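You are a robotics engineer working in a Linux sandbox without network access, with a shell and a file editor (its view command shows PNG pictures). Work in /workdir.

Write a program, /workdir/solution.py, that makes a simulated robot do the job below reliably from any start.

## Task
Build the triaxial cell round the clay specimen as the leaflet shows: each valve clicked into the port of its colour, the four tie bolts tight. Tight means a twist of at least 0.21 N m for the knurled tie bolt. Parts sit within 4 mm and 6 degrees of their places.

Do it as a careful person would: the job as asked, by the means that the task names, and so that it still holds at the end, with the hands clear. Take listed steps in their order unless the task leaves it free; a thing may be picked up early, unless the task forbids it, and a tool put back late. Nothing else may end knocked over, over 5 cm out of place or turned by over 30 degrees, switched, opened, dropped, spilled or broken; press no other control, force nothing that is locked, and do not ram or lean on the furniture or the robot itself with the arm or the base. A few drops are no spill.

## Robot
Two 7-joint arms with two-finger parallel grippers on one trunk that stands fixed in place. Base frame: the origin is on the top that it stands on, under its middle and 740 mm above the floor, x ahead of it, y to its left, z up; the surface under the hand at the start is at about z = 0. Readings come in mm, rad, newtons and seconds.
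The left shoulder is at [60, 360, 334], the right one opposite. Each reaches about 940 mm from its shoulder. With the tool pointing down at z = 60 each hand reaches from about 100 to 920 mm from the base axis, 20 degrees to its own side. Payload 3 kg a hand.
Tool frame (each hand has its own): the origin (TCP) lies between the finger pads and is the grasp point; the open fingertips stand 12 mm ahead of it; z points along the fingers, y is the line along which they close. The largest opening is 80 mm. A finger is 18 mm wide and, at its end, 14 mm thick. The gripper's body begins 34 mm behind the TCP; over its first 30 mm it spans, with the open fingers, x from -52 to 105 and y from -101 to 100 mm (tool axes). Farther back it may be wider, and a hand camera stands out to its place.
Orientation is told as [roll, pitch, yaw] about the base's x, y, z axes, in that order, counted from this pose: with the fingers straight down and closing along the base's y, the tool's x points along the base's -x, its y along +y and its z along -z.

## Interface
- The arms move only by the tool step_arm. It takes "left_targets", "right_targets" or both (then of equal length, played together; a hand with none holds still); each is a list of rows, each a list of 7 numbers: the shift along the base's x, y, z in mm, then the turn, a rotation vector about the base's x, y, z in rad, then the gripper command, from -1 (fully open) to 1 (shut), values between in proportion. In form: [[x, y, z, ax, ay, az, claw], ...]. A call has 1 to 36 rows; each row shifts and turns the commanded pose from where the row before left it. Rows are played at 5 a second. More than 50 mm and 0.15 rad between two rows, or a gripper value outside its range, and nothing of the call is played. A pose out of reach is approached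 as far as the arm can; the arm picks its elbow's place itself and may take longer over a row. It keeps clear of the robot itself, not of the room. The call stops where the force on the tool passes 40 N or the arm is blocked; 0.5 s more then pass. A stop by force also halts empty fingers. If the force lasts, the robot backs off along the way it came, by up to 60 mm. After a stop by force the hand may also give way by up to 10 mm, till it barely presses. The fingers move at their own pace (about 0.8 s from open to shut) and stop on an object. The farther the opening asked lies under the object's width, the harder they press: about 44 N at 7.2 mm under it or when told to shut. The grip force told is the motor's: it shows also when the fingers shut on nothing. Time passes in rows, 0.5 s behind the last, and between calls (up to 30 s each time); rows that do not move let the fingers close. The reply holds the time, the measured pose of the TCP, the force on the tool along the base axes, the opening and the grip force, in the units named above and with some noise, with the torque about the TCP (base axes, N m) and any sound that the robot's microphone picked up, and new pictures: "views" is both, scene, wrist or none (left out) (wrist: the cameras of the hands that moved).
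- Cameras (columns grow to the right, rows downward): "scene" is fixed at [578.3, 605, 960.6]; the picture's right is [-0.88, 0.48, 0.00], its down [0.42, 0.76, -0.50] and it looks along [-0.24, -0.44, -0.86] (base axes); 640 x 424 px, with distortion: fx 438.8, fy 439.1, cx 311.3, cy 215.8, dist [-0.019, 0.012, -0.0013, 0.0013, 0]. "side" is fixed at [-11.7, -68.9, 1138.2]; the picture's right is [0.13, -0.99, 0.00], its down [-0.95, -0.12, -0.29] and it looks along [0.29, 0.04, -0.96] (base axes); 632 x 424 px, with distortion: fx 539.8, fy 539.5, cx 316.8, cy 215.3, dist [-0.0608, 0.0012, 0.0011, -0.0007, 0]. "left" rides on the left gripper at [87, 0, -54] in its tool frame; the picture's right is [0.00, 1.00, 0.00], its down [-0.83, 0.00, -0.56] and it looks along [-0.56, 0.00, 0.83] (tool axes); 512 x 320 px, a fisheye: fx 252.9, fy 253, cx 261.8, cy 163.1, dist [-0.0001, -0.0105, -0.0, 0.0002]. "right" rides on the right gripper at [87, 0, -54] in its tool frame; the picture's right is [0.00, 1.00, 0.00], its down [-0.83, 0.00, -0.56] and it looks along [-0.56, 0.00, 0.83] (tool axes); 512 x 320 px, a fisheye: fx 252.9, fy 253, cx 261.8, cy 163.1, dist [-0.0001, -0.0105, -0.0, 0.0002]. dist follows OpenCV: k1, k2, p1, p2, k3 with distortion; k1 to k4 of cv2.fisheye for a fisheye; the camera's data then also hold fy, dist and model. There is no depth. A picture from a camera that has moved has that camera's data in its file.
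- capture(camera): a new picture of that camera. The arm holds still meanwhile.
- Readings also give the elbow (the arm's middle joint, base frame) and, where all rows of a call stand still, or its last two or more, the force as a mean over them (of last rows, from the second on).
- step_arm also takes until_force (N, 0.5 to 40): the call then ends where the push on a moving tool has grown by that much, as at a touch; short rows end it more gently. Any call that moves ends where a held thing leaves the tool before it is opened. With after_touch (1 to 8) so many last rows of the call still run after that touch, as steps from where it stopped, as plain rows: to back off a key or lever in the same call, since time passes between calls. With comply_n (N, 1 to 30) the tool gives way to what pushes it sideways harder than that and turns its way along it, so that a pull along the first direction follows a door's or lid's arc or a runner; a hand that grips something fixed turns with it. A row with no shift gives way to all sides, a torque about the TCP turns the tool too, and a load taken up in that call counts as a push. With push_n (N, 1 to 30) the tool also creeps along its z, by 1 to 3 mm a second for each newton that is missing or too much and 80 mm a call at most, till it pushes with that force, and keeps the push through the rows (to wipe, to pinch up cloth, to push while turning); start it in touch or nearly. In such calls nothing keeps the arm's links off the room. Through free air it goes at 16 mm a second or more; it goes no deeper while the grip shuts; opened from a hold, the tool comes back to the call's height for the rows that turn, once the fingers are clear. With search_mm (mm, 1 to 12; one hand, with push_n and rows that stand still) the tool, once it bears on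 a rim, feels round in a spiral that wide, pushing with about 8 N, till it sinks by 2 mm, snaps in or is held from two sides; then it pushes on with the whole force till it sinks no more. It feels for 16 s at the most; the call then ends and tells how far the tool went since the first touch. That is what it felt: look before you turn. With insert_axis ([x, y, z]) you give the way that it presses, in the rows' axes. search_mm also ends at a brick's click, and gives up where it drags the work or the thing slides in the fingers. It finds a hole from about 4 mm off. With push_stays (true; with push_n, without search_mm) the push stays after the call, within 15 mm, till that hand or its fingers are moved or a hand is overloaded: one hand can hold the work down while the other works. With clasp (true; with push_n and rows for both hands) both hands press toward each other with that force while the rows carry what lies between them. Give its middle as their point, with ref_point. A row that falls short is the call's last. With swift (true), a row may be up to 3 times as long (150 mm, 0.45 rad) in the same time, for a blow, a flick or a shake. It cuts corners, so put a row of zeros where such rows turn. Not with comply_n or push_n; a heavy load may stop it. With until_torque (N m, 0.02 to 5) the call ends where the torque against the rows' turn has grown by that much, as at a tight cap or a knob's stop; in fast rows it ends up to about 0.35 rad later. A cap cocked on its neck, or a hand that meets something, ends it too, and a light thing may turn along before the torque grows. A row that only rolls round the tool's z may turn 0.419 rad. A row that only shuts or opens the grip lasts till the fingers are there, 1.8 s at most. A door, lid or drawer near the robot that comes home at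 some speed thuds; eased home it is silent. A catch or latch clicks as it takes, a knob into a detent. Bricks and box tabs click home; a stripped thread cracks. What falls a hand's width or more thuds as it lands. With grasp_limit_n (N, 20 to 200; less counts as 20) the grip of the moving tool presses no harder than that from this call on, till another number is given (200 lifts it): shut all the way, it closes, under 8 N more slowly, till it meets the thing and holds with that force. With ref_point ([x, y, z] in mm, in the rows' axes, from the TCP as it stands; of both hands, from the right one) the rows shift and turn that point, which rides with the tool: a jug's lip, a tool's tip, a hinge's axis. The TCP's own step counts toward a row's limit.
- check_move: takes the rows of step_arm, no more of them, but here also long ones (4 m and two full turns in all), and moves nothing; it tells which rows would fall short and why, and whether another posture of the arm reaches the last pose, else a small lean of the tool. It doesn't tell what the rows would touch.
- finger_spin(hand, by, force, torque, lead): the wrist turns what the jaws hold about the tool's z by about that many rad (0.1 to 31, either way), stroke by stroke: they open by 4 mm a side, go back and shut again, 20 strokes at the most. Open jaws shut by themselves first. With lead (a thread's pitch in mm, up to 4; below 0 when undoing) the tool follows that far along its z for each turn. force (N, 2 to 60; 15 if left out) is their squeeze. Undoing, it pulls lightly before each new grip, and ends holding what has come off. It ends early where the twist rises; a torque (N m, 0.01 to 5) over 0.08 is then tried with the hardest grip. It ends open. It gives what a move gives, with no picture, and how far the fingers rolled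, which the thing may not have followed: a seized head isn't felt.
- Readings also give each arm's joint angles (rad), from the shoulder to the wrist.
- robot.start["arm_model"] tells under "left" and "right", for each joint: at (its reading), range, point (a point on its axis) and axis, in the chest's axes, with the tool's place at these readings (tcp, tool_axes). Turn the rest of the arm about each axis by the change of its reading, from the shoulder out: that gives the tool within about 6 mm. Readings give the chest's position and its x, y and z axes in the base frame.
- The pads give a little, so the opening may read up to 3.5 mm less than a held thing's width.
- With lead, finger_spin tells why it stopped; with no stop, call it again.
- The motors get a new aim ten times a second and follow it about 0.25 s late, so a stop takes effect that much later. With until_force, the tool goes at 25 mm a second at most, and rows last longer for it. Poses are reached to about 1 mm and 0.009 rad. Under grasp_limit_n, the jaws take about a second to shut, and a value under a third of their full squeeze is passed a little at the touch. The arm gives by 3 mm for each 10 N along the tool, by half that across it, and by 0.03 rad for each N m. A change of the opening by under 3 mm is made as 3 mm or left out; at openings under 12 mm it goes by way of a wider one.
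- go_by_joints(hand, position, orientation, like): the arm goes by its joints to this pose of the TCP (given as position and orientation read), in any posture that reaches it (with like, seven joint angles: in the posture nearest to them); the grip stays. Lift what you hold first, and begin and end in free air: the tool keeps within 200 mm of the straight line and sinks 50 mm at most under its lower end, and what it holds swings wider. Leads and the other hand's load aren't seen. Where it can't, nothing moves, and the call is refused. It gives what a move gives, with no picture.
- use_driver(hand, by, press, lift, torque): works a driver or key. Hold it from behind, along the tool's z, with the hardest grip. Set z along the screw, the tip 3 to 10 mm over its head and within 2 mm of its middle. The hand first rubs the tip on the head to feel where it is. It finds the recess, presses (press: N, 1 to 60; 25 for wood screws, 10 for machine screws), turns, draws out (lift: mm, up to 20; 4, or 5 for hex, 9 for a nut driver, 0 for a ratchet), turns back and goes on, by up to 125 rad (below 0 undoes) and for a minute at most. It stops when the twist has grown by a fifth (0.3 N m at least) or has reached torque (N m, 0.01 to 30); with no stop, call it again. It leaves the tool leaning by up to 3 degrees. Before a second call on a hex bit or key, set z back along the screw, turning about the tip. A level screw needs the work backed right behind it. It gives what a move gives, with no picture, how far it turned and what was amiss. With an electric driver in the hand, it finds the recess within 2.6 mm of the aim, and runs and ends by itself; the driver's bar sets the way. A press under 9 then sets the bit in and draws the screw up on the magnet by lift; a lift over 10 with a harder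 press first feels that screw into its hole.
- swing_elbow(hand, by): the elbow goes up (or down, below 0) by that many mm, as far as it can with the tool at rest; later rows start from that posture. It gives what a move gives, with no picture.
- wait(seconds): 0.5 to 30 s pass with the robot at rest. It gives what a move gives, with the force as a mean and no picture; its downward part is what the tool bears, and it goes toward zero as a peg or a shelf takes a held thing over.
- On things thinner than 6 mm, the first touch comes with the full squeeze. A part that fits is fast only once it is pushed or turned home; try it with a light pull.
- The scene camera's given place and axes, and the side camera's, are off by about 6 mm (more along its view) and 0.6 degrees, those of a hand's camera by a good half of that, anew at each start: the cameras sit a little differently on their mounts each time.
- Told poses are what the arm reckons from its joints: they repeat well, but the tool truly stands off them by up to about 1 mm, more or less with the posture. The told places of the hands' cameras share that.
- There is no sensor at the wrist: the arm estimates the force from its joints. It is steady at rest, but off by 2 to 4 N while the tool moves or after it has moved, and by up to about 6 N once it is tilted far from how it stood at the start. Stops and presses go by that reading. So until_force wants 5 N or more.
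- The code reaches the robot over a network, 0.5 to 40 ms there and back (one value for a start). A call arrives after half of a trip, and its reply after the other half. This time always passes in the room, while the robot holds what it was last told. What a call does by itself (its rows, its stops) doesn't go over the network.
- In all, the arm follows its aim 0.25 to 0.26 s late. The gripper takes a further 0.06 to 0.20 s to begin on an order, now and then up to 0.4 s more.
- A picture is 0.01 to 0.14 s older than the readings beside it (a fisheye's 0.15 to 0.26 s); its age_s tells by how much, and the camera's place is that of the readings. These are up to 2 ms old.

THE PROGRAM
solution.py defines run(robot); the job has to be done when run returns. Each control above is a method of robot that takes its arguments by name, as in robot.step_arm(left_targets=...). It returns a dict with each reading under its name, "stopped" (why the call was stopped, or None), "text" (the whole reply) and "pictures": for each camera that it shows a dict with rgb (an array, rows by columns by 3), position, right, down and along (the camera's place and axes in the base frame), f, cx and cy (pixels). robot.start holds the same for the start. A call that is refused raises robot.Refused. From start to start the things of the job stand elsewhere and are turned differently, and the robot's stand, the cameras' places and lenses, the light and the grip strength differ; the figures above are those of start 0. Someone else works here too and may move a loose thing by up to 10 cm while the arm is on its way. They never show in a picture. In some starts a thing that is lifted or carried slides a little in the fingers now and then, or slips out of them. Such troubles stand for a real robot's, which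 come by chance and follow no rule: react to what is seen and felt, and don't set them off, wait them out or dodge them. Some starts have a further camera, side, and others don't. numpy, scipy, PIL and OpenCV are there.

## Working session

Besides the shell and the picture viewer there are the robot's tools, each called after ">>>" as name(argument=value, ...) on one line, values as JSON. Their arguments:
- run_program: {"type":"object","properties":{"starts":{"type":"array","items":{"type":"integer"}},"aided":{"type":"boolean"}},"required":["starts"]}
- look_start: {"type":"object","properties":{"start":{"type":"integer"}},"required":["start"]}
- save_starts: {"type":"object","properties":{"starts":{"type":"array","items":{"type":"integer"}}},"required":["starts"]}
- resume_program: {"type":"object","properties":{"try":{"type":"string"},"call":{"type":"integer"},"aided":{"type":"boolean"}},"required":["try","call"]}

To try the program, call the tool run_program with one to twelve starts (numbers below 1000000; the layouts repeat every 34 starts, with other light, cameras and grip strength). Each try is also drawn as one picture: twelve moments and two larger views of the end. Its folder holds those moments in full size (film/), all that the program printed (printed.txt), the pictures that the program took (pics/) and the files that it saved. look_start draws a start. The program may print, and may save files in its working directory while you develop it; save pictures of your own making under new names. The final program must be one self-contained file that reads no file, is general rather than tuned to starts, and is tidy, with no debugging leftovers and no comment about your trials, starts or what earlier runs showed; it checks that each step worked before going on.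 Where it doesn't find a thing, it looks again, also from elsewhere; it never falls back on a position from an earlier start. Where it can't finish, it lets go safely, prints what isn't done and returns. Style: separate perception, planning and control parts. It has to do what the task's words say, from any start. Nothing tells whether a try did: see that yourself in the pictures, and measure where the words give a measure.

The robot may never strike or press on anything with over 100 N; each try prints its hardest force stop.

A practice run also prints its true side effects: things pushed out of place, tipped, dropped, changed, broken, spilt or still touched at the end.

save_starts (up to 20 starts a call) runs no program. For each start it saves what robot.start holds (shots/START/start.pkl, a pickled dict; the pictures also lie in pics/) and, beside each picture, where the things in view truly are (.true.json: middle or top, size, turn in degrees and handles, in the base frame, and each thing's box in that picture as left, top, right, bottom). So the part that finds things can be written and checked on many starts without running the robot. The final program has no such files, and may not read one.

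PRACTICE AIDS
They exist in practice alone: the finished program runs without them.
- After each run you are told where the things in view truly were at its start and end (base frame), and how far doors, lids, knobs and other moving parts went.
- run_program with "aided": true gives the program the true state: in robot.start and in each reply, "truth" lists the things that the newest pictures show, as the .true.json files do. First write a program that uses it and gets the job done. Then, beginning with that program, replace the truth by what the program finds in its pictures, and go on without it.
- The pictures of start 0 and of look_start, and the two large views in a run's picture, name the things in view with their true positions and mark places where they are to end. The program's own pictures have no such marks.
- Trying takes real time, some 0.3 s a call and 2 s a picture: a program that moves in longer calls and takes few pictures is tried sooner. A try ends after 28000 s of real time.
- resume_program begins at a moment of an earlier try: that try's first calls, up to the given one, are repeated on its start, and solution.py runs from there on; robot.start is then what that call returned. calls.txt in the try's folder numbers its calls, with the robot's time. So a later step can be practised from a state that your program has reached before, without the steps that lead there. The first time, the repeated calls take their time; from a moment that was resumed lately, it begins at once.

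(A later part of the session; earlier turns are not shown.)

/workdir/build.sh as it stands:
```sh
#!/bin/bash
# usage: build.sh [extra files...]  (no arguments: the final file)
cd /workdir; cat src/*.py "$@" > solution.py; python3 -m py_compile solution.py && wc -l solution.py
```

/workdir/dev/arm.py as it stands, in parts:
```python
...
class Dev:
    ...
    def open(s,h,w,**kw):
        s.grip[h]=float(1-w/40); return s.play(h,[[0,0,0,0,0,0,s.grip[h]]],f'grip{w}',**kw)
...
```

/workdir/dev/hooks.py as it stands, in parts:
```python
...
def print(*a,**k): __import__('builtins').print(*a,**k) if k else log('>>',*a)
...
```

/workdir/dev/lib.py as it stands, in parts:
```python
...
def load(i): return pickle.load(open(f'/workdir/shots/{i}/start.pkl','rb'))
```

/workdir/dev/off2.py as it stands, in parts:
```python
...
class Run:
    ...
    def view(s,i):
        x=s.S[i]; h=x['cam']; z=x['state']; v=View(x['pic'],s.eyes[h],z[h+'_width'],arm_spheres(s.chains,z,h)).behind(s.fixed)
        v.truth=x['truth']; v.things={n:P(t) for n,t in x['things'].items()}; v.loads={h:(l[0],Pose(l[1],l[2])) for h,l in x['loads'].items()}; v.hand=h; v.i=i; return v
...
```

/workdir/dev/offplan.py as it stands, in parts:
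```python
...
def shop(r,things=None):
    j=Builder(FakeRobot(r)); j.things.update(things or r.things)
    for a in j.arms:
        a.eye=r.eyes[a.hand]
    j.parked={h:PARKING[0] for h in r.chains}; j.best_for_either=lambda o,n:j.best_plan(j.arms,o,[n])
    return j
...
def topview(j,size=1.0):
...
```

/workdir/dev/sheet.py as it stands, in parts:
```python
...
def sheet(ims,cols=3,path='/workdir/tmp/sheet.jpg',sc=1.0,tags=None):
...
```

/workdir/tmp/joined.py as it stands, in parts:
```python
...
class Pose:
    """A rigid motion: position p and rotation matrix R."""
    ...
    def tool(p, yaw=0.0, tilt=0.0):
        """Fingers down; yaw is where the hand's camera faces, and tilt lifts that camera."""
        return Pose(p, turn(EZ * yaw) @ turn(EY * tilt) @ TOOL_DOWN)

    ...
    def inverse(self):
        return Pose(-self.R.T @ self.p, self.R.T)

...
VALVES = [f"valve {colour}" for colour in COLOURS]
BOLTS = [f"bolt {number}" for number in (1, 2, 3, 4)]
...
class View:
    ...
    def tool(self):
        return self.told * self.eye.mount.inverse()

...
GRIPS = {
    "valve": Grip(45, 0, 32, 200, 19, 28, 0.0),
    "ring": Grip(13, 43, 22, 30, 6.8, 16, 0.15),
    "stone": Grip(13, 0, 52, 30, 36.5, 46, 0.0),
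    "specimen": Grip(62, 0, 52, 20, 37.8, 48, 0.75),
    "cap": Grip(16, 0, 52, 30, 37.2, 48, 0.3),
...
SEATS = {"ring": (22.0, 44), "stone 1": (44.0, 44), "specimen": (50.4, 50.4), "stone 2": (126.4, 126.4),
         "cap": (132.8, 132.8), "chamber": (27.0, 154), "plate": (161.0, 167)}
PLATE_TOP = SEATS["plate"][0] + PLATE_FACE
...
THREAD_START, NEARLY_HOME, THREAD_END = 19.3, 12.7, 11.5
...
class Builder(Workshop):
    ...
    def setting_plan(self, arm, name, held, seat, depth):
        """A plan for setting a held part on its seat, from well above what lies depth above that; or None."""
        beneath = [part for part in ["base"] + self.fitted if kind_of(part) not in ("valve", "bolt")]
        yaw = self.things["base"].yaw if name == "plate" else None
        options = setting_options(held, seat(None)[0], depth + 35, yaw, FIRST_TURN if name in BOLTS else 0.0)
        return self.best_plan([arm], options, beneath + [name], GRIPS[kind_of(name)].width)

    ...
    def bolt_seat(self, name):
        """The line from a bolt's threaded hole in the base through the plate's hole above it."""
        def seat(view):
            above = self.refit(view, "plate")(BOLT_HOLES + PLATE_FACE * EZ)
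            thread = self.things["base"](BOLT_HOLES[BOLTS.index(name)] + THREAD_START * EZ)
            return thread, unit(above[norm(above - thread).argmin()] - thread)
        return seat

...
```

```bash
cd /workdir; cat src/h_ctrl.py; cat dev/hooks.py; cat tmp/x.py; cat tmp/r.py
```

```text
# ============================================================================
# Control
# ============================================================================

class Trouble(Exception):
    """A step did not go as planned; it can be tried again."""


class Arm:
    """One arm with its gripper and camera."""

    OPEN = 80.0

    def __init__(self, rig, hand):
        self.rig, self.robot, self.hand = rig, rig.robot, hand
        self.chain = Chain(rig.robot.start, hand)
        self.eye = Eye()
        if hand in rig.robot.start["pictures"]:
            self.eye.note(self.pose, rig.robot.start["pictures"][hand])
        self.asked_opening = self.OPEN
        self.load = self.held = self.grip = None
        self.way_out = None
        self.shunned = []

    def reading(self, name):
        return np.array(self.rig.reply[f"{self.hand}_{name}"], float)

    @property
    def q(self):
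        return self.reading("joint angles")

    @property
    def pose(self):
        return Pose(self.reading("position"), Rotation.from_euler("xyz", self.reading("orientation")).as_matrix() @ TOOL_DOWN)

    @property
    def opening(self):
        return float(self.reading("width"))

    @property
    def force(self):
        return self.reading("wrist_force")

    @property
    def holds(self):
        return self.load is not None and self.asked_opening == 0 and self.opening > 0.45 * self.grip.width

    def carried(self, opening=None, load=True):
        """Spheres round all that rides with the tool."""
        parts = [self.chain.hand, finger_spheres(self.opening if opening is None else opening)]
        if load and self.load:
            parts.append(load_spheres(self.load, self.held))
        return np.vstack(parts)

    def spheres(self, q=None, load=True):
        """Spheres round the whole arm, as it stands or in posture q."""
        carried = self.carried(load=load)
        centres = self.chain.spheres(self.q if q is None else q, carried)
        return np.c_[centres, vec(self.chain.links[:, 3], carried[:, 3])]

    def call(self, control, **arguments):
        try:
            self.rig.reply = getattr(self.robot, control)(**arguments)
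        except self.robot.Refused as refusal:
            raise Trouble(f"{control} was refused: {refusal}") from None
        self.rig.sounds += [line for line in self.rig.reply["text"].splitlines() if line.startswith("heard")]
        return self.rig.reply

    def play(self, twists, **options):
        """Plays rows; returns why they were stopped, or None."""
        rows = [[*map(float, twist), 1 - 2 * self.asked_opening / self.OPEN] for twist in twists]
        for first in range(0, len(rows), 36):
            reply = self.call("step_arm", **{f"{self.hand}_targets": rows[first:first + 36]}, **options)
            if reply["stopped"]:
                return reply["stopped"]
        return None

    def shift(self, twist, speed, **options):
        count = int(np.ceil(max(norm(twist[:3]) / (speed / 5), norm(twist[3:]) / 0.1, 1)))
        return self.play([twist / count] * count, **options)

    def glide(self, pose, speed=100.0, **options):
        """A straight move that is meant to meet nothing.  After a push, the first try falls short."""
        for _ in range(2):
            stopped = self.shift(self.pose.twist_to(pose), speed, **options)
            if stopped:
                raise Trouble(f"the {self.hand} hand was stopped: {stopped}")
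            if norm(self.pose.p - pose.p) < 5:
                return
        raise Trouble(f"the {self.hand} hand does not get there")

    def way_to(self, pose, along=0.0):
        """The shift that a point that far up the load, or else the TCP, has to make to get to a tool pose."""
        point = self.held(along * EZ) if self.load else np.zeros(3)
        return pose(point) - self.pose(point)

    def settle(self, pose, within=0.7, along=0.0):
        """Trims the tool's pose, which a single move reaches to about 1 mm."""
        for _ in range(3):
            way = self.way_to(pose, along)
            if norm(self.pose.twist_to(pose)[3:]) > 0.011:
                self.glide(pose, 40)
            elif norm(way) > within:
                self.glide(self.pose.shifted(way), 40)

    def feel(self, by, force=6.0, speed=10.0):
        """Moves until the tool is pushed back with that force; tells whether it was."""
        return self.shift(vec(by, 0, 0, 0), speed, until_force=force) is not None

    def set_opening(self, opening, force=None):
        self.asked_opening = float(np.clip(opening, 0, self.OPEN))
        self.play([np.zeros(6)], **({} if force is None else {"grasp_limit_n": force}))

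    def starts_thread(self, angle):
        """Presses a screw down and gives it a first turn; tells by a light pull whether it is fast now."""
        start = self.pose
        self.shift(vec(2 * start.axis, 0, 0, 0), 10)
        self.roll(angle, 0.3)
        self.shift(vec(-5 * start.axis, 0, 0, 0), 10)
        return self.pose.p[2] < start.p[2] + 1.3

    def stir(self, radius, down):
        """Goes down by that much, and twice round a small circle there."""
        path = np.vstack([np.zeros(3), circle(radius, -down), circle(radius, -down), -down * EZ])
        self.play([vec(step, 0, 0, 0) for step in np.diff(path, axis=0)])

    def roll(self, angle, step=0.4, **options):
        """Turns about the tool's own axis, clockwise as seen from the wrist."""
        count = int(np.ceil(abs(angle) / step))
        return self.play([vec(0, 0, 0, self.pose.axis * angle / count)] * count, **options)

    def rolled_since(self, pose):
        """How far the upright tool has turned clockwise from that pose."""
        return (pose.yaw - self.pose.yaw + 0.3) % (2 * np.pi) - 0.3

    def wind(self, angle, step):
        """Turns what the jaws hold, unless it resists; returns how far it went and whether it did resist."""
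        start = self.pose
        stopped = self.roll(angle, step, until_torque=0.3)
        if stopped and "torque" not in stopped:
            raise Trouble(f"the {self.hand} hand was stopped in a turn: {stopped}")
        return self.rolled_since(start), stopped is not None

    def rest(self, seconds=0.5):
        self.call("wait", seconds=seconds)

    def go_to_posture(self, q, halvings=4):
        """A straight joint move.  One that is refused is made in halves, a short one by rows."""
        pose = self.chain.pose(q)
        try:
            reply = self.call("go_by_joints", hand=self.hand, position=pose.p.tolist(),
                              orientation=Rotation.from_matrix(pose.R @ TOOL_DOWN).as_euler("xyz").tolist(),
                              like=self.chain.to_ask_for(q).tolist())
        except Trouble:
            if np.abs(q - self.q).max() < 0.12:
                return self.glide(pose)
            if not halvings:
                raise
            self.go_to_posture((self.q + q) / 2, halvings - 1)
            return self.go_to_posture(q, halvings - 1)
        if reply["stopped"]:
            raise Trouble(f"the {self.hand} arm was stopped on its way: {reply['stopped']}")

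    def distance_from(self, q):
        """How far any part of the arm is from where it would be in posture q."""
        here, there = self.chain.spheres(np.array([self.q, q]), self.chain.hand)
        return norm(here - there).max()


class Rig:
    """Both arms, and what is known of the things around them."""

    def __init__(self, robot):
        self.robot, self.reply = robot, robot.start
        self.arms = {hand: Arm(self, hand) for hand in ("left", "right")}
        self.things = {}
        self.sounds = []
        self.rng = np.random.default_rng(0)

    def other(self, arm):
        return self.arms["right" if arm.hand == "left" else "left"]

    def room(self, arm, without=(), other_q=None):
        other = self.other(arm)
        spheres = other.spheres(other_q, other.load not in without)
        return Room(arm.chain, other.chain, spheres, solids_of(self.things, without), arm.shunned)

    def look(self, arm):
        """A picture from an arm's camera, taken at rest."""
        arm.rest()
        picture = self.robot.capture(camera=arm.hand)["pictures"][arm.hand]
        arm.eye.note(arm.pose, picture)
        links = arm.spheres()[np.flatnonzero(arm.chain.link_of < 4)]
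        view = View(picture, arm.eye, arm.opening, np.vstack([links, self.other(arm).spheres(load=False)]))
        return view.behind(MAST + [s for a in self.arms.values() for s in robot_solids(a.chain)])

    def travel(self, arm, goal):
        """Takes an arm to a posture through free air."""
        for _ in range(4):
            if arm.distance_from(goal) < 3:
                return
            path = Router(self.room(arm), arm.q, goal, arm.carried(), arm.load is not None, self.rng).route()
            if path is None:
                raise Trouble(f"no way for the {arm.hand} arm")
            for leg in [leg for a, b in zip([arm.q] + path, path) for leg in legs(arm.chain, a, b)]:
                arm.go_to_posture(leg)
                if arm.distance_from(leg) > 30:
                    break
            else:
                return
        raise Trouble(f"the {arm.hand} arm does not take the planned posture")


# ---- development hooks (not part of the final file) ----
import pickle,time,re,traceback,sys
np.set_printoptions(precision=2,suppress=True,linewidth=170)
LOG=open('log.txt','w'); SHOTS=[]; G={}
def log(*a):
    print(f"[{G['rig'].reply.get('clock',0):6.1f}]" if 'rig' in G else '',*a,file=LOG,flush=True)
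def print(*a,**k): __import__('builtins').print(*a,**k) if k else log('>>',*a)
_look=Rig.look
def _look2(s,arm):
    cap=s.robot.capture; box={}
    class P:
        def __getattr__(_,k): return getattr(real,k)
        def capture(_,**k): box['r']=cap(**k); return box['r']
    real=s.robot; s.robot=P()
    try: v=_look(s,arm)
    finally: s.robot=real
    r=box['r']; v.truth=r.get('truth'); v.index=len(SHOTS)
    SHOTS.append(dict(cam=arm.hand,tag=sys._getframe(1).f_code.co_name,pic=r['pictures'][arm.hand],truth=r.get('truth'),state={k:x for k,x in s.reply.items() if k not in('pictures','text','arm_model','truth')},
       things={n:(p.p,p.R) for n,p in s.things.items()},loads={h:(a.load,a.held.p,a.held.R) for h,a in s.arms.items() if a.load},corr=(arm.eye.correction.p,arm.eye.correction.R),white=arm.eye.white,calibrated=arm.eye.calibrated))
    return v
Rig.look=_look2
_rinit=Rig.__init__
def _rinit2(s,robot): _rinit(s,robot); G['rig']=s
Rig.__init__=_rinit2
def dump(robot):
    pickle.dump(SHOTS,open('shots.pkl','wb')); pickle.dump({k:v for k,v in G.get('start',robot.start).items() if k!='pictures'},open('start.pkl','wb'))
    rig=G['rig']; pickle.dump(dict(things={n:(p.p,p.R) for n,p in rig.things.items()},eyes={h:(a.eye.correction.p,a.eye.correction.R,a.eye.white) for h,a in rig.arms.items()}),open('end.pkl','wb'))
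_run=run
def run(robot):
    t=time.time()
    try: _run(robot)
    except (Exception,Budget): log(traceback.format_exc())
    try:
        T={}
        for cam in('scene','side','left','right'):
            try: r=robot.capture(camera=cam)
            except Exception: continue
            for x in r.get('truth') or []: T[x['name'],tuple(x['centre'])]=x
        pickle.dump(list(T.values()),open('truth_end.pkl','wb'))
    finally: log('real',round(time.time()-t),'cpu',round(time.process_time())); dump(robot)
NAMES={'cell base':'base','porous stone':'stone','clay specimen':'specimen','specimen top cap':'cap','seal ring':'ring','clear chamber':'chamber','top plate':'plate','loading piston':'piston','piston anvil':'anvil','knurled tie bolt':'bolt',**{f'{c} valve':f'valve {c}' for c in COLOURS}}
def terr(n,pose,T):
    if not T: return ''
    k=n if n in NAMES.values() else kind_of(n)
    mid=vec(0,-24,22) if n=='base' else vec(0,0,23) if n=='plate' else vec(0,0,TURNED[kind_of(n)][-1][2]/2) if kind_of(n) in TURNED else vec(0,0,0)
    c=[(pose(mid)-t['centre'],t) for t in T if NAMES.get(t['name'])==k]
    if not c: return 'no truth'
    e,t=min(c,key=lambda x:norm(x[0]))
    return f"err {e.round(1)} tilt {np.degrees(angle_between(pose.axis,EZ)):.1f}/{t['tilt']}"+(f" yaw {np.degrees(wrap(pose.yaw-np.radians(t['yaw']),np.pi/2)):.1f}" if n in('base','plate') else '')
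def extra(l):
    s=' | '.join(x for x in l['text'].split('\n') if x.strip() and not x.startswith(('head pan','left_','right_','chest','clock','left joints','right joints')))
    return re.sub(r'stops so far: [^|]*','',s).replace('stopped in row','@').replace("the force on the tool changed by as much as was asked; the commanded pose now lies on the row's line, as far along as the tool got",'touch')[:300]
def state(a):
    l=a.rig.reply; h=a.hand
    return f"{h[0].upper()} p={l[h+'_position']} F={l[h+'_wrist_force']} Tz={l[h+'_ft_torque'][2]} w={l[h+'_width']} g={l[h+'_gripper_force']}"
_call=Arm.call
def _call2(s,control,**k):
    try: r=_call(s,control,**k)
    except Trouble as t: log('   refused',t); raise
    e=extra(r).strip(' |')
    if e or any(x in k for x in('until_force','until_torque','push_n','grasp_limit_n')): log('   ',control,{a:b for a,b in k.items() if not a.endswith('targets') and a not in('like','position','orientation','hand')},state(s),e)
    return r
Arm.call=_call2
def traced(cls,name,after=None):
    f=getattr(cls,name)
    def g(s,*a,**k):
        if not after: log('==',name,*[x for x in a if isinstance(x,(str,int,float))])
        r=f(s,*a,**k)
        if after: log('  ',name,after(s,r,*a,**k))
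        return r
    g.title=name; setattr(cls,name,g)
_measure=measure
def measure(views,name,guess,*a,**k):
    r=_measure(views,name,guess,*a,**k); who=sys._getframe(1).f_code.co_name
    if who not in('find','calibrate','measure_held','measure_around'): log('   measure',who,name,f'#{views[0].index} q{r.quality:.2f} n{r.seen} moved',(r.pose.p-guess.p).round(1),terr(name,r.pose,views[0].truth))
    return r
_ma=measure_around
def measure_around(views,name,guess):
    r=_ma(views,name,guess)
    if len(views)<12: log('   around',name,f'#{views[0].index} q{r.quality:.2f} n{r.seen} moved',(r.pose.p-guess.p).round(1),terr(name,r.pose,views[0].truth))
    return r
_mh=measure_held
def measure_held(view,name,held):
    r=_mh(view,name,held); log('   held',name,f'#{view.index} q{r.quality:.2f} n{r.seen} moved',held.twist_to(r.pose)*vec(1,1,1,57,57,57),terr(name,view.tool*r.pose,view.truth),'before',terr(name,view.tool*held,view.truth)); return r
_find=find
def find(views,name,*a,**k):
    r=_find(views,name,*a,**k)
    if len(views)<12 or r is None: log('   find',name,r and r.p,r and terr(name,r,views[0].truth))
    return r
traced(Workshop,'calibrate',lambda s,f,arm:f"{arm.hand} q{f.quality:.2f} {f.pose.p} {np.degrees(f.pose.yaw):.2f} {arm.eye.correction.p} {np.degrees(rotvec_of(arm.eye.correction.R))}")
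# snapshots for resuming
SNAPS=[]
def freeze(x):
    if isinstance(x,Pose): return ('Pose',x.p,x.R)
    if isinstance(x,Arm): return x.hand
    if isinstance(x,(Grip,WayOut)): return (type(x).__name__,*map(freeze,x))
    if isinstance(x,dict): return {k:freeze(v) for k,v in x.items()}
    if isinstance(x,list): return [freeze(v) for v in x]
    return x
def thaw(x):
    if isinstance(x,tuple) and x and isinstance(x[0],str): return globals()[x[0]](*map(thaw,x[1:]))
    if isinstance(x,dict): return {k:thaw(v) for k,v in x.items()}
    if isinstance(x,list): return [thaw(v) for v in x]
    return x
def snapshot(j,title):
    SNAPS.append(freeze(dict(clock=j.rig.reply.get('clock',0),title=title,things=j.things,job={k:v for k,v in vars(j).items() if k not in('rig','things','arms')},
      arms={a.hand:dict(arm={k:v for k,v in vars(a).items() if k not in('rig','robot','chain','eye','hand')},eye=dict(vars(a.eye),mounts=a.eye.mounts[-3:])) for a in j.arms})))
    pickle.dump(SNAPS,open('snaps.pkl','wb'))
def restore(j,s):
    s=thaw(s); j.things.update(s['things']); vars(j).update(s['job']); j.able=j.arms
    for a in j.arms: vars(a).update(s['arms'][a.hand]['arm']); vars(a.eye).update(s['arms'][a.hand]['eye'])
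_persist=Builder.persist
def _persist2(j,step,*a,**k):
    snapshot(j,' '.join([getattr(step,'title',step.__name__),*map(str,a)]))
    try: return _persist(j,step,*a,**k)
    except Trouble: raise
    except Exception: log(traceback.format_exc()); raise
Builder.persist=_persist2
class Resumed:
    def __init__(s,robot,d):
        s._r=robot; s.start={**pickle.load(open(d+'/start.pkl','rb')),**robot.start,'pictures':{}}
    def __getattr__(s,k): return getattr(s._r,k)
def resume(pattern,clock,first,prepare=None):
    global _run
    import glob
    d=sorted(glob.glob('/workdir/runs/'+pattern))[-1]
    def go(robot):
        j=Builder(Resumed(robot,d)); G['start']=j.rig.robot.start
        if prepare: prepare(j,d)
        else: restore(j,[s for s in pickle.load(open(d+'/snaps.pkl','rb')) if abs(s['clock']-clock)<0.06][-1])
        if callable(first): return first(j)
        steps=j.steps(); steps=steps[[t for t,_ in steps].index(first):]
        for t,s in steps: s()
        log('all done'); j.stand_back()
    _run=go
class Budget(BaseException): pass
LIMIT=dict(clock=2900,real=5400); T0=time.time()
_call3=Arm.call
def _call4(s,control,**k):
    if s.rig.reply.get('clock',0)>LIMIT['clock'] or time.time()-T0>LIMIT['real']: raise Budget('out of budget')
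    return _call3(s,control,**k)
Arm.call=_call4
traced(Workshop,'calibrate',lambda s,f,arm:f"{arm.hand} q{f.quality:.2f} {f.pose.p} {np.degrees(f.pose.yaw):.2f} {arm.eye.correction.p} {np.degrees(rotvec_of(arm.eye.correction.R))}")
traced(Workshop,'reach_for',lambda s,r,n,f,a: f"{n} {f.__name__} {r[1].hand} cost {r[1].cost:.1f} own {r[1].option.cost:.1f} park {r[1].parked[0]} able {[a.hand for a in s.able]}")
traced(Workshop,'laying_plan',lambda s,p,a: f"{p.hand} cost {p.cost:.1f} at {p.option.way[0].p}")
for n in('fit_valve','set_aside','stack','hand_over','insert_bolt','run_down','draw_tight','fit_piston','fit_anvil','seek','recover','shove'): traced(Builder,n)
traced(Builder,'draw_tight',lambda s,r,*a,**k:f'angle {r:.2f} z {s.things[a[0]].p[2]:.1f} '+str([(t['centre'],t['yaw']) for t in s.rig.reply.get('truth') or [] if t['name'].startswith('knur')]))
traced(Builder,'lower',lambda s,r,arm,tool,*a,**k:f'short {r:.1f} end off {(arm.pose(arm.held.p)-tool(arm.held.p)).round(1)} end {arm.pose(arm.held.p).round(1)}')
traced(Builder,'dab',lambda s,r,*a,**k:f'in at {r}')
traced(Arm,'starts_thread',lambda s,r,*a:f'{r} {state(s)}')
_droop=droop
def droop(view,b):
    r=_droop(view,b); T=[t for t in view.truth or [] if t['name'].startswith('knur') and norm(np.array(t['centre'])[:2]-view.tool.p[:2])<20]
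    log('   droop',f'#{view.index} {r:.2f} end',b.p.round(1),'truly',[(t['centre'][:2],t['centre'][2]-95.5) for t in T]); return r
traced(Arm,'wind',lambda a,r,*x:f'{r[0]:.2f} {r[1]} '+str([(t['centre'][2],t['yaw']) for t in a.rig.reply.get('truth') or [] if t['name'].startswith('knur')]))
traced(Builder,'press',lambda s,r,arm,tool,*a:f'{r} {state(arm)} short {arm.pose.p[2]-tool.p[2]:.1f}')
traced(Builder,'inspect',lambda s,r,n,view,*a:f'{n} ok')
traced(Builder,'gauge',lambda s,r,arm,*a:f'{r:.1f} held {arm.held.p}')
def T(arm):
    T=arm.robot.capture(camera=arm.hand).get('truth') or []
    out={}
    for t in T:
        if t['name'] in('specimen top cap','cell base','clay specimen'): out[t['name'].split()[-1][:4]]=np.array([*t['centre'][:2]],int)
    return out
def catch_thread(self,arm,tool):
    end, up, pivot = tool(arm.held.p), tool.R @ arm.held.axis, PLATE_TOP - 5 - DECK
    rng=np.random.default_rng(2); last=T(arm); slid=0
    for k in range(110):
        mode='AB'[k%2]
        if mode=='A': off=rng.uniform(0,2.0)*heading(rng.uniform(0,6.28))
        trial=swung(tool,end+pivot*up,end,off+vec(0.7,0,0)).shifted(slid*up); above=trial.shifted(4.5*up)
        arm.glide(above,40); arm.settle(above,0.5,pivot)
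        if mode=='A': st=arm.shift(vec(arm.way_to(trial.shifted(-3.9*up),pivot),0,0,0),8,until_force=6)
        if mode=='B': st=arm.shift(vec(arm.way_to(trial.shifted(-3.9*up),pivot),0,0,0),2.5,until_force=5)
        e=arm.pose(arm.held.p)-end-slid*up; tilt=np.degrees((arm.pose*arm.held).axis[:2])
        try: arm.glide(arm.pose.shifted((5.5-e[2])*up),20)
        except Trouble as t: st='UP '+str(t)
        if e[2]>0.8 and st and 'limit' not in st: slid+=e[2]+1.5; arm.glide(arm.pose.shifted(7*up),20)
        now=T(arm); d=' '.join(f"{n}{(now[n]-last[n]).tolist()}" for n in now if n in last and (now[n]!=last[n]).any()); last.update(now)
        log('EXP',mode,f'{e[0]:.1f},{e[1]:.1f} z{e[2]:.1f} s{slid:.0f}','LIMIT'+st[:2]+re.search(r'limit at (\d+)',st)[1] if st and 'limit' in st else '',d.replace(', ',','))
    raise Budget
Builder.catch_thread=catch_thread
def _go(j):
    j.persist(j.insert_bolt,'bolt 1',attempts=1)
resume('038_start24',819.6,_go)
```

```bash
cd /workdir; cat src/f_plan.py; cat dev/offplan.py; cat dev/t_s4.py
```

```text
def load_spheres(name, held):
    """Spheres round a part that the tool holds at the pose held."""
    kind = kind_of(name)
    if kind == "plate":
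        parts = [beads([x, -46, 10], [x, 46, 10], 14, 1.3) for x in (-46, -15, 15, 46)]
    elif kind == "ring":
        parts = [np.c_[circle(43, 2.5, 16), np.full(16, 4.5)]]
    elif kind == "chamber":
        parts = [beads([0, 0, 46], [0, 0, 94], 48), np.c_[circle(38, 9, 16), np.full(16, 10)]]
    else:
        parts = []
        for radius, bottom, top in TURNED[kind]:
            if top - bottom >= 2 * radius:
                parts.append(beads([0, 0, bottom + radius], [0, 0, top - radius], radius * 1.2, 1.5))
            else:
                half = (top - bottom) / 2
                parts.append(np.c_[circle(radius - half, bottom + half, 8), np.full(8, half + 1)])
    spheres = np.vstack(parts)
    return np.c_[held(spheres[:, :3]), spheres[:, 3]]


def robot_solids(chain):
    """The foot and column that an arm stands on."""
    foot = Pose([*chain.shoulder[:2], 0])
    shapes = [Solid.cylinder(72, 0, 80), Solid.cylinder(60, 0, 300), Solid.block((-160, 15), (-95, 95), (0, 18)),
              Solid.block((-145, 15), (-72, 72), (0, 85)), Solid.block((-115, 10), (-60, 60), (0, 120))]
    return [s.at(foot) for s in shapes]


def keep_out(chain):
    """Spheres round an arm's foot, which the robot does not let a hand enter."""
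    return np.array([vec(chain.shoulder[:2], z, 103) for z in (73, 102, 131)])


MAST = [Solid.cylinder(46, 0, 85), Solid.block((-118, 74), (-30, 30), (80, 110)),
        Solid.cylinder(21, 0, 1000).at(Pose([-4, 0, 100], turn(-EY * 0.212)))]


class Room:
    """Tells how near one arm comes to everything else.  Gaps are capped at FAR."""

    FAR = 60.0
    LINK_MARGIN = 18.0

    def __init__(self, chain, other, other_spheres, solids, shunned):
        self.chain, self.shunned = chain, shunned
        self.own = robot_solids(chain)
        self.solids = solids + MAST + robot_solids(other)
        self.other = np.vstack([other_spheres, beads(other.shoulder * [1, 1, 0.2], other.shoulder, 56, 1.2)])
        self.other[self.other[:, 3] > 40, 3] += self.LINK_MARGIN
        self.feet = [keep_out(chain), keep_out(other)]

    def gaps(self, centres, radii, solids):
        """Each sphere's distance from the solids."""
        gaps = np.full(centres.shape[:-1], self.FAR)
        radii = np.broadcast_to(radii, gaps.shape)
        low, high = (np.moveaxis(centres, -1, 0) + sign * (radii + self.FAR) for sign in (-1, 1))
        lowest, highest = low.reshape(3, -1).min(1, initial=np.inf), high.reshape(3, -1).max(1, initial=-np.inf)
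        for solid in solids:
            extent = np.abs(solid.pose.R) @ (solid.half + solid.rounding * vec(1, 1, 0))
            first, last = solid.pose.p - extent, solid.pose.p + extent
            if (lowest < last).all() and (highest > first).all():
                near = (low[2] < last[2]) & (low[0] < last[0]) & (high[0] > first[0]) & (low[1] < last[1]) & (high[1] > first[1])
                gaps[near] = np.minimum(gaps[near], solid.distance(centres[near]) - radii[near])
        return gaps

    def from_spheres(self, centres, radii, groups):
        """Each sphere's distance from groups of other spheres."""
        gaps = np.full(centres.shape[:-1], self.FAR)
        radii = np.broadcast_to(radii, gaps.shape)
        for group in groups:
            where, size = group[:, :3], group[:, 3]
            low, high = (where - size[:, None]).min(0) - self.FAR, (where + size[:, None]).max(0) + self.FAR
            near = ((centres + radii[..., None] > low) & (centres - radii[..., None] < high)).all(-1)
            if near.any():
                gaps[near] = np.minimum(gaps[near], (cdist(centres[near], where) - size).min(1) - radii[near])
        return gaps

    def tool_gaps(self, p, R, carried):
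        """Gaps (..., n) of the carried spheres at tool poses, whatever the posture."""
        centres = carried[:, :3] @ np.swapaxes(R, -1, -2) + p[..., None, :]
        return np.minimum(self.gaps(centres, carried[:, 3], self.solids + self.own),
                          2 * self.from_spheres(centres, carried[:, 3], self.feet))

    def arm_gaps(self, q, carried):
        """Gaps (..., n) of the links' spheres, then of the carried ones."""
        chain = self.chain
        centres = chain.spheres(q, carried)
        radii = vec(chain.links[:, 3], carried[:, 3])
        link = vec(chain.link_of, np.full(len(carried), 6))
        gaps = np.minimum(self.gaps(centres, radii, self.solids), self.from_spheres(centres, radii, [self.other]))
        gaps = np.minimum(gaps, 2 * self.from_spheres(centres, radii, self.feet))
        gaps[..., link == 0] = np.maximum(gaps[..., link == 0], self.FAR)
        outer, far = link >= 3, (link >= 4) & (radii > 12)
        gaps[..., outer] = np.minimum(gaps[..., outer], self.gaps(centres[..., outer, :], radii[outer], self.own))
        for k in np.flatnonzero(link <= 2):
            apart = norm(centres[..., far, :] - centres[..., k, None, :]) - radii[far] - radii[k]
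            gaps[..., far] = np.minimum(gaps[..., far], apart + 10)
        lifted = np.flatnonzero(radii > 8)
        gaps[..., lifted] = np.minimum(gaps[..., lifted], centres[..., lifted, 2] - radii[lifted])
        return gaps, centres[..., 2] - radii


def ease(gaps, radii):
    """One figure for a set of gaps, in which fingers need less room than links.

    15 is comfortable and 3 is the least that will do.
    """
    return (gaps * np.interp(radii, [5, 12, 25, 45], [3.5, 1.5, 1.3, 0.6])).min(-1)


def crowding(clearance):
    return np.where(clearance < 3, np.inf, np.maximum(18 - clearance, 0) ** 2 / 25)


def between(way, count):
    """Positions and rotations at count steps along each leg of a way of poses."""
    p, R = [way[0].p], [way[0].R]
    share = np.arange(1, count + 1)[:, None] / count
    for a, b in zip(way, way[1:]):
        twist = a.twist_to(b)
        p.extend(a.p + share * twist[:3])
        R.extend(turn(share * twist[3:]) @ a.R)
    return np.array(p), np.array(R)


# A way is a list of tool poses joined by straight moves.  It is entered at its last pose.
Option = namedtuple("Option", "cost way note")
Plan = namedtuple("Plan", "cost hand option entry inner")


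def follow(room, q, p, R, carried):
    """Costs of running through the poses (n, steps) from postures q, and the last postures."""
    chain = room.chain
    radii = vec(chain.links[:, 3], carried[:, 3])
    cost, worst = np.zeros(len(q)), np.full(len(q), np.inf)
    q = q.copy()
    for k in range(p.shape[1]):
        live = np.flatnonzero(np.isfinite(cost))
        moved = chain.track(q[live], p[live, k], R[live, k])
        slack = chain.slack(moved)
        sound = (slack > 0.04) & (np.abs(moved - q[live]).max(-1) < 0.6) & (moved[:, 3] > 0.62)
        sound &= norm(chain.forward(moved)[0] - p[live, k]) < 1.5
        q[live] = moved
        worst[live] = np.minimum(worst[live], ease(room.arm_gaps(moved, carried)[0], radii))
        strain = 25 * np.maximum(0.3 - slack, 0) ** 2 + 6 * np.maximum(1.0 - moved[:, 3], 0) ** 2
        cost[live] = np.where(sound & (worst[live] >= 3), np.maximum(cost[live], strain), np.inf)
    return cost + crowding(worst), q


def same_pose(pose, p, R):
    return (norm(p - pose.p) < 12) & (np.abs(R - pose.R).max((-1, -2)) < 0.12)


def best_ways(room, hand, options, carried, now, steps=4, enough=3):
    """The cheapest options with postures for them, best first."""
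    chain = room.chain
    if not options:
        return []
    p, R = map(np.array, zip(*(between(o.way, steps) for o in options)))
    own_cost = np.array([o.cost for o in options])
    bound = own_cost + crowding(ease(room.tool_gaps(p, R, carried), carried[:, 3]).min(-1))
    order = [k for k in np.argsort(bound, kind="stable") if np.isfinite(bound[k])]
    plans = []
    for first in range(0, len(order), 12):
        batch = np.array(order[first:first + 12])
        if len(plans) >= enough and plans[0].cost < bound[batch[0]] + 1.5:
            break
        which, inner = chain.postures(p[batch, 0], R[batch, 0])
        keep = chain.slack(inner) > 0.04
        which, inner = batch[which[keep]], inner[keep]
        if not len(inner):
            continue
        cost, entry = follow(room, inner, p[which], R[which], carried)
        middle = (chain.low + chain.high) / 2
        cost += own_cost[which] + 0.25 * np.abs(entry - now).max(-1) + 0.1 * norm(entry - now)
        cost += 0.15 * ((inner - middle)[:, [0, 2, 4]] ** 2).sum(-1)
        for posture in room.shunned:
            cost += 8 * (np.minimum(norm(entry - posture), norm(inner - posture)) < 0.7)
            cost += 4 * same_pose(chain.pose(posture), p[which], R[which]).any(-1)
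        for k in np.unique(which):
            best = min(np.flatnonzero(which == k), key=cost.__getitem__)
            if np.isfinite(cost[best]):
                plans.append(Plan(cost[best], hand, options[k], entry[best], inner[best]))
        plans.sort(key=lambda plan: plan.cost)
    return plans


class Router:
    """Finds postures that lead from one posture to another by straight joint moves.

    The tool keeps well away from everything where it can, and near upright if asked.
    """

    # Tries, gap to keep, height to keep and lean allowed, from generous to tight.
    STAGES = ((40, 35, 160, 0.35), (80, 25, 120, 0.7), (500, 15, 60, 1.5))

    def __init__(self, room, start, goal, carried, upright, rng):
        self.room, self.chain, self.carried, self.upright, self.rng = room, room.chain, carried, upright, rng
        self.ends = np.array([start, goal])
        self.end_gaps, self.end_heights = (np.min(v, -1) for v in room.arm_gaps(self.ends, carried))
        self.end_lean = self.lean(self.ends).max()

    def lean(self, q):
        return angle_between(self.chain.forward(q)[1][..., 2], -EZ)

    def advance(self, a, b, stage):
        """The farthest posture that is come to on the way from a to b."""
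        _, margin, floor, lean = stage
        q = np.linspace(a, b, int(np.abs(b - a).max() / 0.04) + 3)
        gaps, heights = self.room.arm_gaps(q, self.carried)
        away = np.abs(q[:, None] - self.ends).max(-1)
        fits = gaps.min(-1) >= np.minimum(margin, (self.end_gaps - 2 + 50 * away).min(-1))
        fits &= heights.min(-1) >= np.minimum(floor, (self.end_heights - 8 + 120 * away).min(-1))
        fits &= self.lean(q) < self.end_lean + lean + (0 if self.upright else 0.6)
        return b if fits.all() else q[max(fits.argmin() - 3, 0)]

    def sample(self, near):
        """A random posture, mostly with the tool higher and more upright than in posture near."""
        rng, chain = self.rng, self.chain
        q = near + rng.normal(0, rng.uniform(0.1, 0.7), 7)
        if rng.uniform() < 0.7:
            raised = chain.forward(near)[0] + vec(rng.normal(0, 70, 2), rng.uniform(0, 250))
            for share in (0.25, 0.5, 1.0):
                p, R = chain.forward(q)
                q = chain.track(q, p + share * (raised - p), turn(share * np.cross(R[:, 2], -EZ)) @ R, 1)
        return np.clip(q, chain.low + 0.08, chain.high - 0.08)

    def connect(self, stage):
        """Grows a tree of paths from either end until the two meet."""
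        trees = [[[end]] for end in self.ends]

        def nearest(tree, q):
            return min(tree, key=lambda path: norm(path[-1] - q))

        grown = trees[0][0]
        for k in range(stage[0]):
            met = nearest(trees[1 - k % 2], grown[-1])
            if self.advance(grown[-1], met[-1], stage) is met[-1]:
                return grown + met[::-1] if k % 2 == 0 else met + grown[::-1]
            tree = trees[1 - k % 2]
            pool = tree if self.rng.uniform() < 0.7 else trees[k % 2]
            target = self.sample(pool[self.rng.integers(len(pool))][-1])
            grown = nearest(tree, target)
            step = self.advance(grown[-1], target, stage)
            if norm(step - grown[-1]) > 0.1:
                grown = grown + [step]
                tree.append(grown)
        return None

    def shortened(self, path, stage):
        """The path without needless corners, and with the others cut as far as they can be."""
        k = 1
        while k < len(path) - 1:
            before, corner, after = path[k - 1:k + 2]
            middle = (before + after) / 2
            for share in (1.0, 0.7, 0.4, 0.0):
                cut = corner + share * (middle - corner)
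                if self.advance(before, cut, stage) is cut and self.advance(cut, after, stage) is after:
                    break
            path[k:k + 1] = [] if share == 1.0 else [cut]
            k += share != 1.0
        return path

    def route(self):
        """The postures after the start, or None."""
        for stage in self.STAGES:
            path = self.connect(stage)
            if path:
                return self.shortened(self.shortened(path, stage), stage)[1:]
        return None


def legs(chain, start, goal):
    """A straight joint move, cut into pieces in which the tool goes nearly straight."""
    p = chain.forward(np.linspace(start, goal, 9))[0]
    bulge = norm(p - np.linspace(p[0], p[-1], 9)).max()
    if bulge < 90 and p[:, 2].min() > min(p[0, 2], p[-1, 2]) - 25 and np.abs(goal - start)[:6].max() < 1.6:
        return [goal]
    middle = (start + goal) / 2
    return legs(chain, start, middle) + legs(chain, middle, goal)


from off2 import *
class FakeRobot:
    class Refused(Exception): pass
    def __init__(s,r):
        s.start=dict(r.st); s.start['pictures']={h:next(x['pic'] for x in r.S if x['cam']==h) for h in r.chains}
def shop(r,things=None):
    j=Builder(FakeRobot(r)); j.things.update(things or r.things)
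    for a in j.arms:
        a.eye=r.eyes[a.hand]
    j.parked={h:PARKING[0] for h in r.chains}; j.best_for_either=lambda o,n:j.best_plan(j.arms,o,[n])
    return j
def blockers(j,arm,tool,opening,without=()):
    car=arm.carried(opening,False); c=tool(car[:,:3]); out={}
    S={n:solids_of({n:p}) for n,p in j.things.items() if n not in without}; S['mast']=MAST; S['feet']=robot_solids(j.arms[0].chain)+robot_solids(j.arms[1].chain)
    for n,ss in S.items():
        g=np.min([s.distance(c)-car[:,3] for s in ss],0); k=g.argmin()
        if g[k]<8: out[n]=(round(g[k],1),car[k,:3].round().tolist())
    return out
def topview(j,size=1.0):
    im=np.full((int(760*size),int(1400*size),3),230,np.uint8)
    f=lambda P:(np.c_[700-P[:,1],700-P[:,0]]*size).astype(np.int32)
    S=[(n,s) for n,p in j.things.items() for s in solids_of({n:p})]+[('',s) for s in MAST[:2]+robot_solids(j.arms[0].chain)+robot_solids(j.arms[1].chain)]
    for n,s in S:
        P=np.vstack([s.pose(c*s.half+circle(s.rounding,0,16)) for c in itertools.product((1,-1),repeat=3)])
        col={'valve red':(0,0,255),'valve blue':(255,0,0),'valve green':(0,160,0),'valve yellow':(0,190,220)}.get(n,(60,60,60))
        if n=='leaflet': P=j.things[n](grid((0,180),(-212,212),0))
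        cv2.polylines(im,[cv2.convexHull(f(P))],True,col,1,cv2.LINE_AA)
    return im
if __name__=='__main__':
    import sys
    r=Run(sys.argv[1]); j=shop(r,r.view(28).things)
    for n in VALVES:
        o=grasps(n,j.things[n]); p=j.best_for_either(o,[n],28); print(n,p and (p.hand,round(p.cost,1)),blockers(j,j.arms[0],o[0].way[0],28,[n]))
    cv2.imwrite('/workdir/tmp/sheet.jpg',topview(j,0.8))
from t_lay import *
import time
for k,n,gone in((7,'specimen',VALVES+['ring','stone 1']),(4,'valve red',[]),(0,'valve red',[]),(25,'valve red',[]),(12,'valve blue',[]),(10,'anvil',VALVES+list(SEATS)+BOLTS+['piston'])):
    j.things.clear(); j.things.update({m:p for m,p in L[k].items() if m not in gone}); pose=j.things[n]
    for it in range(3):
      P={}
      for f in(grasps,pinches,j.shoves):
        t=time.time(); P[f.__name__]=p=j.best_plan(j.arms,f(n,j.things[n]),[n])
        if p:
            w=p.option.way; T=w[-2]; print(k,it,n,j.things[n].p,f.__name__,p.hand,f'{p.cost:.1f} own {p.option.cost:.1f} tilt {np.arcsin(T.R[2,0]):.2f} at',T.p,'shift',(w[1].p-w[-2].p)[:2] if len(w)>2 else '',f'{time.time()-t:.0f}s',flush=True)
      if P['shoves'] and min([p.cost for p in(P['grasps'],P['pinches']) if p],default=99)>P['shoves'].cost+4:
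        w=P['shoves'].option.way; j.things[n]=j.things[n].shifted(0.9*(w[1].p-w[2].p))
      else: break
```

```bash
cd /workdir; cat dev/off2.py; cat dev/f.sh; cat dev/sum.sh; grep -n "no room\|== insert_bolt\|reach_for\|set_aside" runs/038_start4/log.txt | tail -22 | cut -c1-200
```

```text
from off import *
def P(t): return Pose(*t)
class Run:
    def __init__(s,pat):
        s.d=d=sorted(glob.glob('/workdir/runs/'+pat))[-1]
        s.S=pickle.load(open(d+'/shots.pkl','rb')); s.st=pickle.load(open(d+'/start.pkl','rb')); e=pickle.load(open(d+'/end.pkl','rb'))
        s.things={n:P(t) for n,t in e['things'].items()}
        s.chains={h:Chain(s.st,h) for h in('left','right')}; s.eyes={h:Eye() for h in s.chains}
        for x in s.S: s.eyes[x['cam']].note(s.tool(x),x['pic'])
        for h,y in s.eyes.items(): y.correction=P(e['eyes'][h][:2]); y.white=e['eyes'][h][2]; y.calibrated=True
        s.fixed=MAST+robot_solids(s.chains['left'])+robot_solids(s.chains['right'])
    def tool(s,x,h=None):
        z=x['state']; h=h or x['cam']; return Pose(z[h+'_position'],Rotation.from_euler('xyz',z[h+'_orientation']).as_matrix()@TOOL_DOWN)
    def view(s,i):
        x=s.S[i]; h=x['cam']; z=x['state']; v=View(x['pic'],s.eyes[h],z[h+'_width'],arm_spheres(s.chains,z,h)).behind(s.fixed)
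        v.truth=x['truth']; v.things={n:P(t) for n,t in x['things'].items()}; v.loads={h:(l[0],Pose(l[1],l[2])) for h,l in x['loads'].items()}; v.hand=h; v.i=i; return v
    def truth(s,idx):
        T={}
        for i in idx:
            for t in s.S[i]['truth'] or []: T[(t['name'],tuple(t['centre']))]=t
        return list(T.values())
#!/bin/bash
# usage: f.sh run from to [width]
grep -v "grasp_limit\|best_for_either [lrN]\|measure refit" /workdir/runs/$1/log.txt | awk -F'[][]' -v a=$2 -v b=$3 '$2>=a && $2<=b' | sed 's/step_arm //; s/until_force/uf/; s/  */ /g' | cut -c1-${4:-170}
#!/bin/bash
for d in /workdir/runs/$1_start${2:-*}; do echo "--- $(basename $d) $(grep -E '\] real' $d/log.txt)"; grep -E '>> |Error|Budget' $d/log.txt | sed 's/; the commanded pose.*//; s/Trouble: //; s/ >> / /' | cut -c1-${W:-130} | head -${N:-14}; done
158:[ 775.5]    reach_for specimen grasps right cost 2.8 own 1.2 park -0.5 able ['left', 'right']
174:[ 802.9]    reach_for stone 2 pinches right cost 4.8 own 2.7 park -0.5 able ['left', 'right']
177:[ 811.4] == set_aside
182:[ 826.5]    reach_for stone 2 grasps right cost 0.5 own 0.0 park -0.5 able ['left', 'right']
198:[ 855.8]    reach_for cap grasps right cost 0.4 own 0.0 park -0.5 able ['left', 'right']
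214:[ 891.2]    reach_for chamber grasps left cost 0.9 own 0.0 park -0.5 able ['left', 'right']
232:[ 933.6]    reach_for plate grasps right cost 0.6 own 0.0 park -0.5 able ['left', 'right']
247:[ 955.6] == insert_bolt bolt 1
249:[ 969.6]    reach_for bolt 1 grasps left cost 0.6 own 0.0 park -0.5 able ['left', 'right']
252:[ 977.5] >> Trouble: the left hand has no room to fit the bolt 1.
254:[ 979.5] == insert_bolt bolt 1
255:[ 979.5] >> Trouble: the left hand has no room to fit the bolt 1.
257:[ 983.0] == insert_bolt bolt 1
258:[ 983.0] >> Trouble: the left hand has no room to fit the bolt 1.
260:[ 986.3] == insert_bolt bolt 1
261:[ 986.3] >> Trouble: the left hand has no room to fit the bolt 1.
263:[ 989.6] == insert_bolt bolt 1
264:[ 989.6] >> Trouble: the left hand has no room to fit the bolt 1.
266:[ 993.7] == insert_bolt bolt 1
267:[ 993.7] >> Trouble: the left hand has no room to fit the bolt 1.
268:[ 993.7] >> Stopped: the left hand has no room to fit the bolt 1. Not done: bolt 1, bolt 2, bolt 3, bolt 4, tightening, piston, anvil
270:[ 997.7] == set_aside
```

```bash
cd /workdir; ./build.sh; cd dev; cat > t_s4b.py <<'E'
from offplan import *
r=Run('038_start4')
import pickle
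snaps=pickle.load(open(r.d+'/snaps.pkl','rb'))
i=max(k for k,x in enumerate(r.S) if x['state']['clock']<975)
v=r.view(i); j=shop(r,v.things); j.rig.reply={**j.rig.reply,**r.S[i]['state']}
j.fitted=VALVES+list(SEATS)
print(j.things['base'].p,np.degrees(j.things['base'].yaw),[ (n,j.things[n].p) for n in BOLTS])
held=Pose.tool([0,0,184]).inverse()
for name in BOLTS:
  seat,depth=j.bolt_seat(name),PLATE_TOP-THREAD_START+6
  print(name,seat(None))
  for arm in j.arms:
    for yawb in (0,):
      p=j.setting_plan(arm,name,held,seat,depth); print('  ',arm.hand,p and (round(p.cost,1),np.degrees(p.option.way[-2].yaw).round(),p.parked[0]))
j.arms[0].load='bolt 1'; j.arms[0].held=held; j.arms[0].grip=GRIPS['bolt']; del j.things['bolt 1']
seat,depth=j.bolt_seat('bolt 1'),PLATE_TOP-THREAD_START+6
p=j.setting_plan(j.arms[0],'bolt 1',held,seat,depth); print('  loaded',p and (round(p.cost,1),np.degrees(p.option.way[-2].yaw).round(),p.parked[0]))
x=[x for x in r.S if x['loads'].get('left',('',))[0]=='bolt 1']
print([ (y['state']['clock']) for y in x][:3], r.S[i]['state']['clock'])
cv2.imwrite('/workdir/tmp/sheet.jpg',topview(j,0.8))
E
python3 t_s4b.py; cd ..; dev/f.sh 038_start4 950 980
```

```text
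2705 solution.py
[237.68 150.92   0.  ] -96.65187396188529 [('bolt 1', array([ 339.39, -209.61,    6.  ])), ('bolt 2', array([ 238.42, -204.51,    6.  ])), ('bolt 3', array([ 188.4 , -201.51,    6.  ])), ('bolt 4', array([ 289.4 , -207.07,    6.  ]))]
bolt 1 (array([199.07, 199.72,  19.3 ]), array([0., 0., 1.]))
   left None
   right None
bolt 2 (array([276.28, 102.12,  19.3 ]), array([-0., -0.,  1.]))
   left (np.float64(1.1), np.float64(165.0), np.float64(-0.5))
   right (np.float64(0.9), np.float64(0.0), np.float64(-0.5))
bolt 3 (array([188.88, 112.31,  19.3 ]), array([-0.,  0.,  1.]))
   left (np.float64(2.2), np.float64(-150.0), np.float64(-0.5))
   right (np.float64(1.0), np.float64(0.0), np.float64(-0.5))
bolt 4 (array([286.48, 189.53,  19.3 ]), array([-0., -0.,  1.]))
   left (np.float64(2.2), np.float64(-150.0), np.float64(-0.5))
   right (np.float64(0.9), np.float64(0.0), np.float64(-0.5))
  loaded None
[] 969.6
[ 952.2] {'uf': 6.0} R p=[237.2, 151.0, 196.1] F=[3.5, -3.7, -0.3] Tz=0.05 w=31.0 g=36.3 
[ 952.2] lower short 0.1 end off [ 0.1 -0.3 0.1] end [237.3 151. 161.1]
[ 955.6] around plate #90 q0.88 n332 moved [0.2 0. 0. ] err [0.5 0. 0. ] tilt 0.0/0 yaw 0.1
[ 955.6] inspect plate ok
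[ 955.6] == insert_bolt bolt 1
[ 969.6] around bolt 1 #91 q0.94 n93 moved [-1.3 -0.3 0. ] err [99.1 -3.9 -0.5] tilt 0.0/0
[ 969.6] reach_for bolt 1 grasps left cost 0.6 own 0.0 park -0.5 able ['left', 'right']
[ 974.2] {'uf': 9} L p=[337.7, -209.7, 190.5] F=[-0.9, 0.2, 1.2] Tz=0.01 w=42.2 g=0.1 
[ 977.5] >> Trouble: the left hand has no room to fit the bolt 1.
[ 977.5] == recover
[ 979.5] == insert_bolt bolt 1
[ 979.5] >> Trouble: the left hand has no room to fit the bolt 1.
[ 979.5] == recover
```

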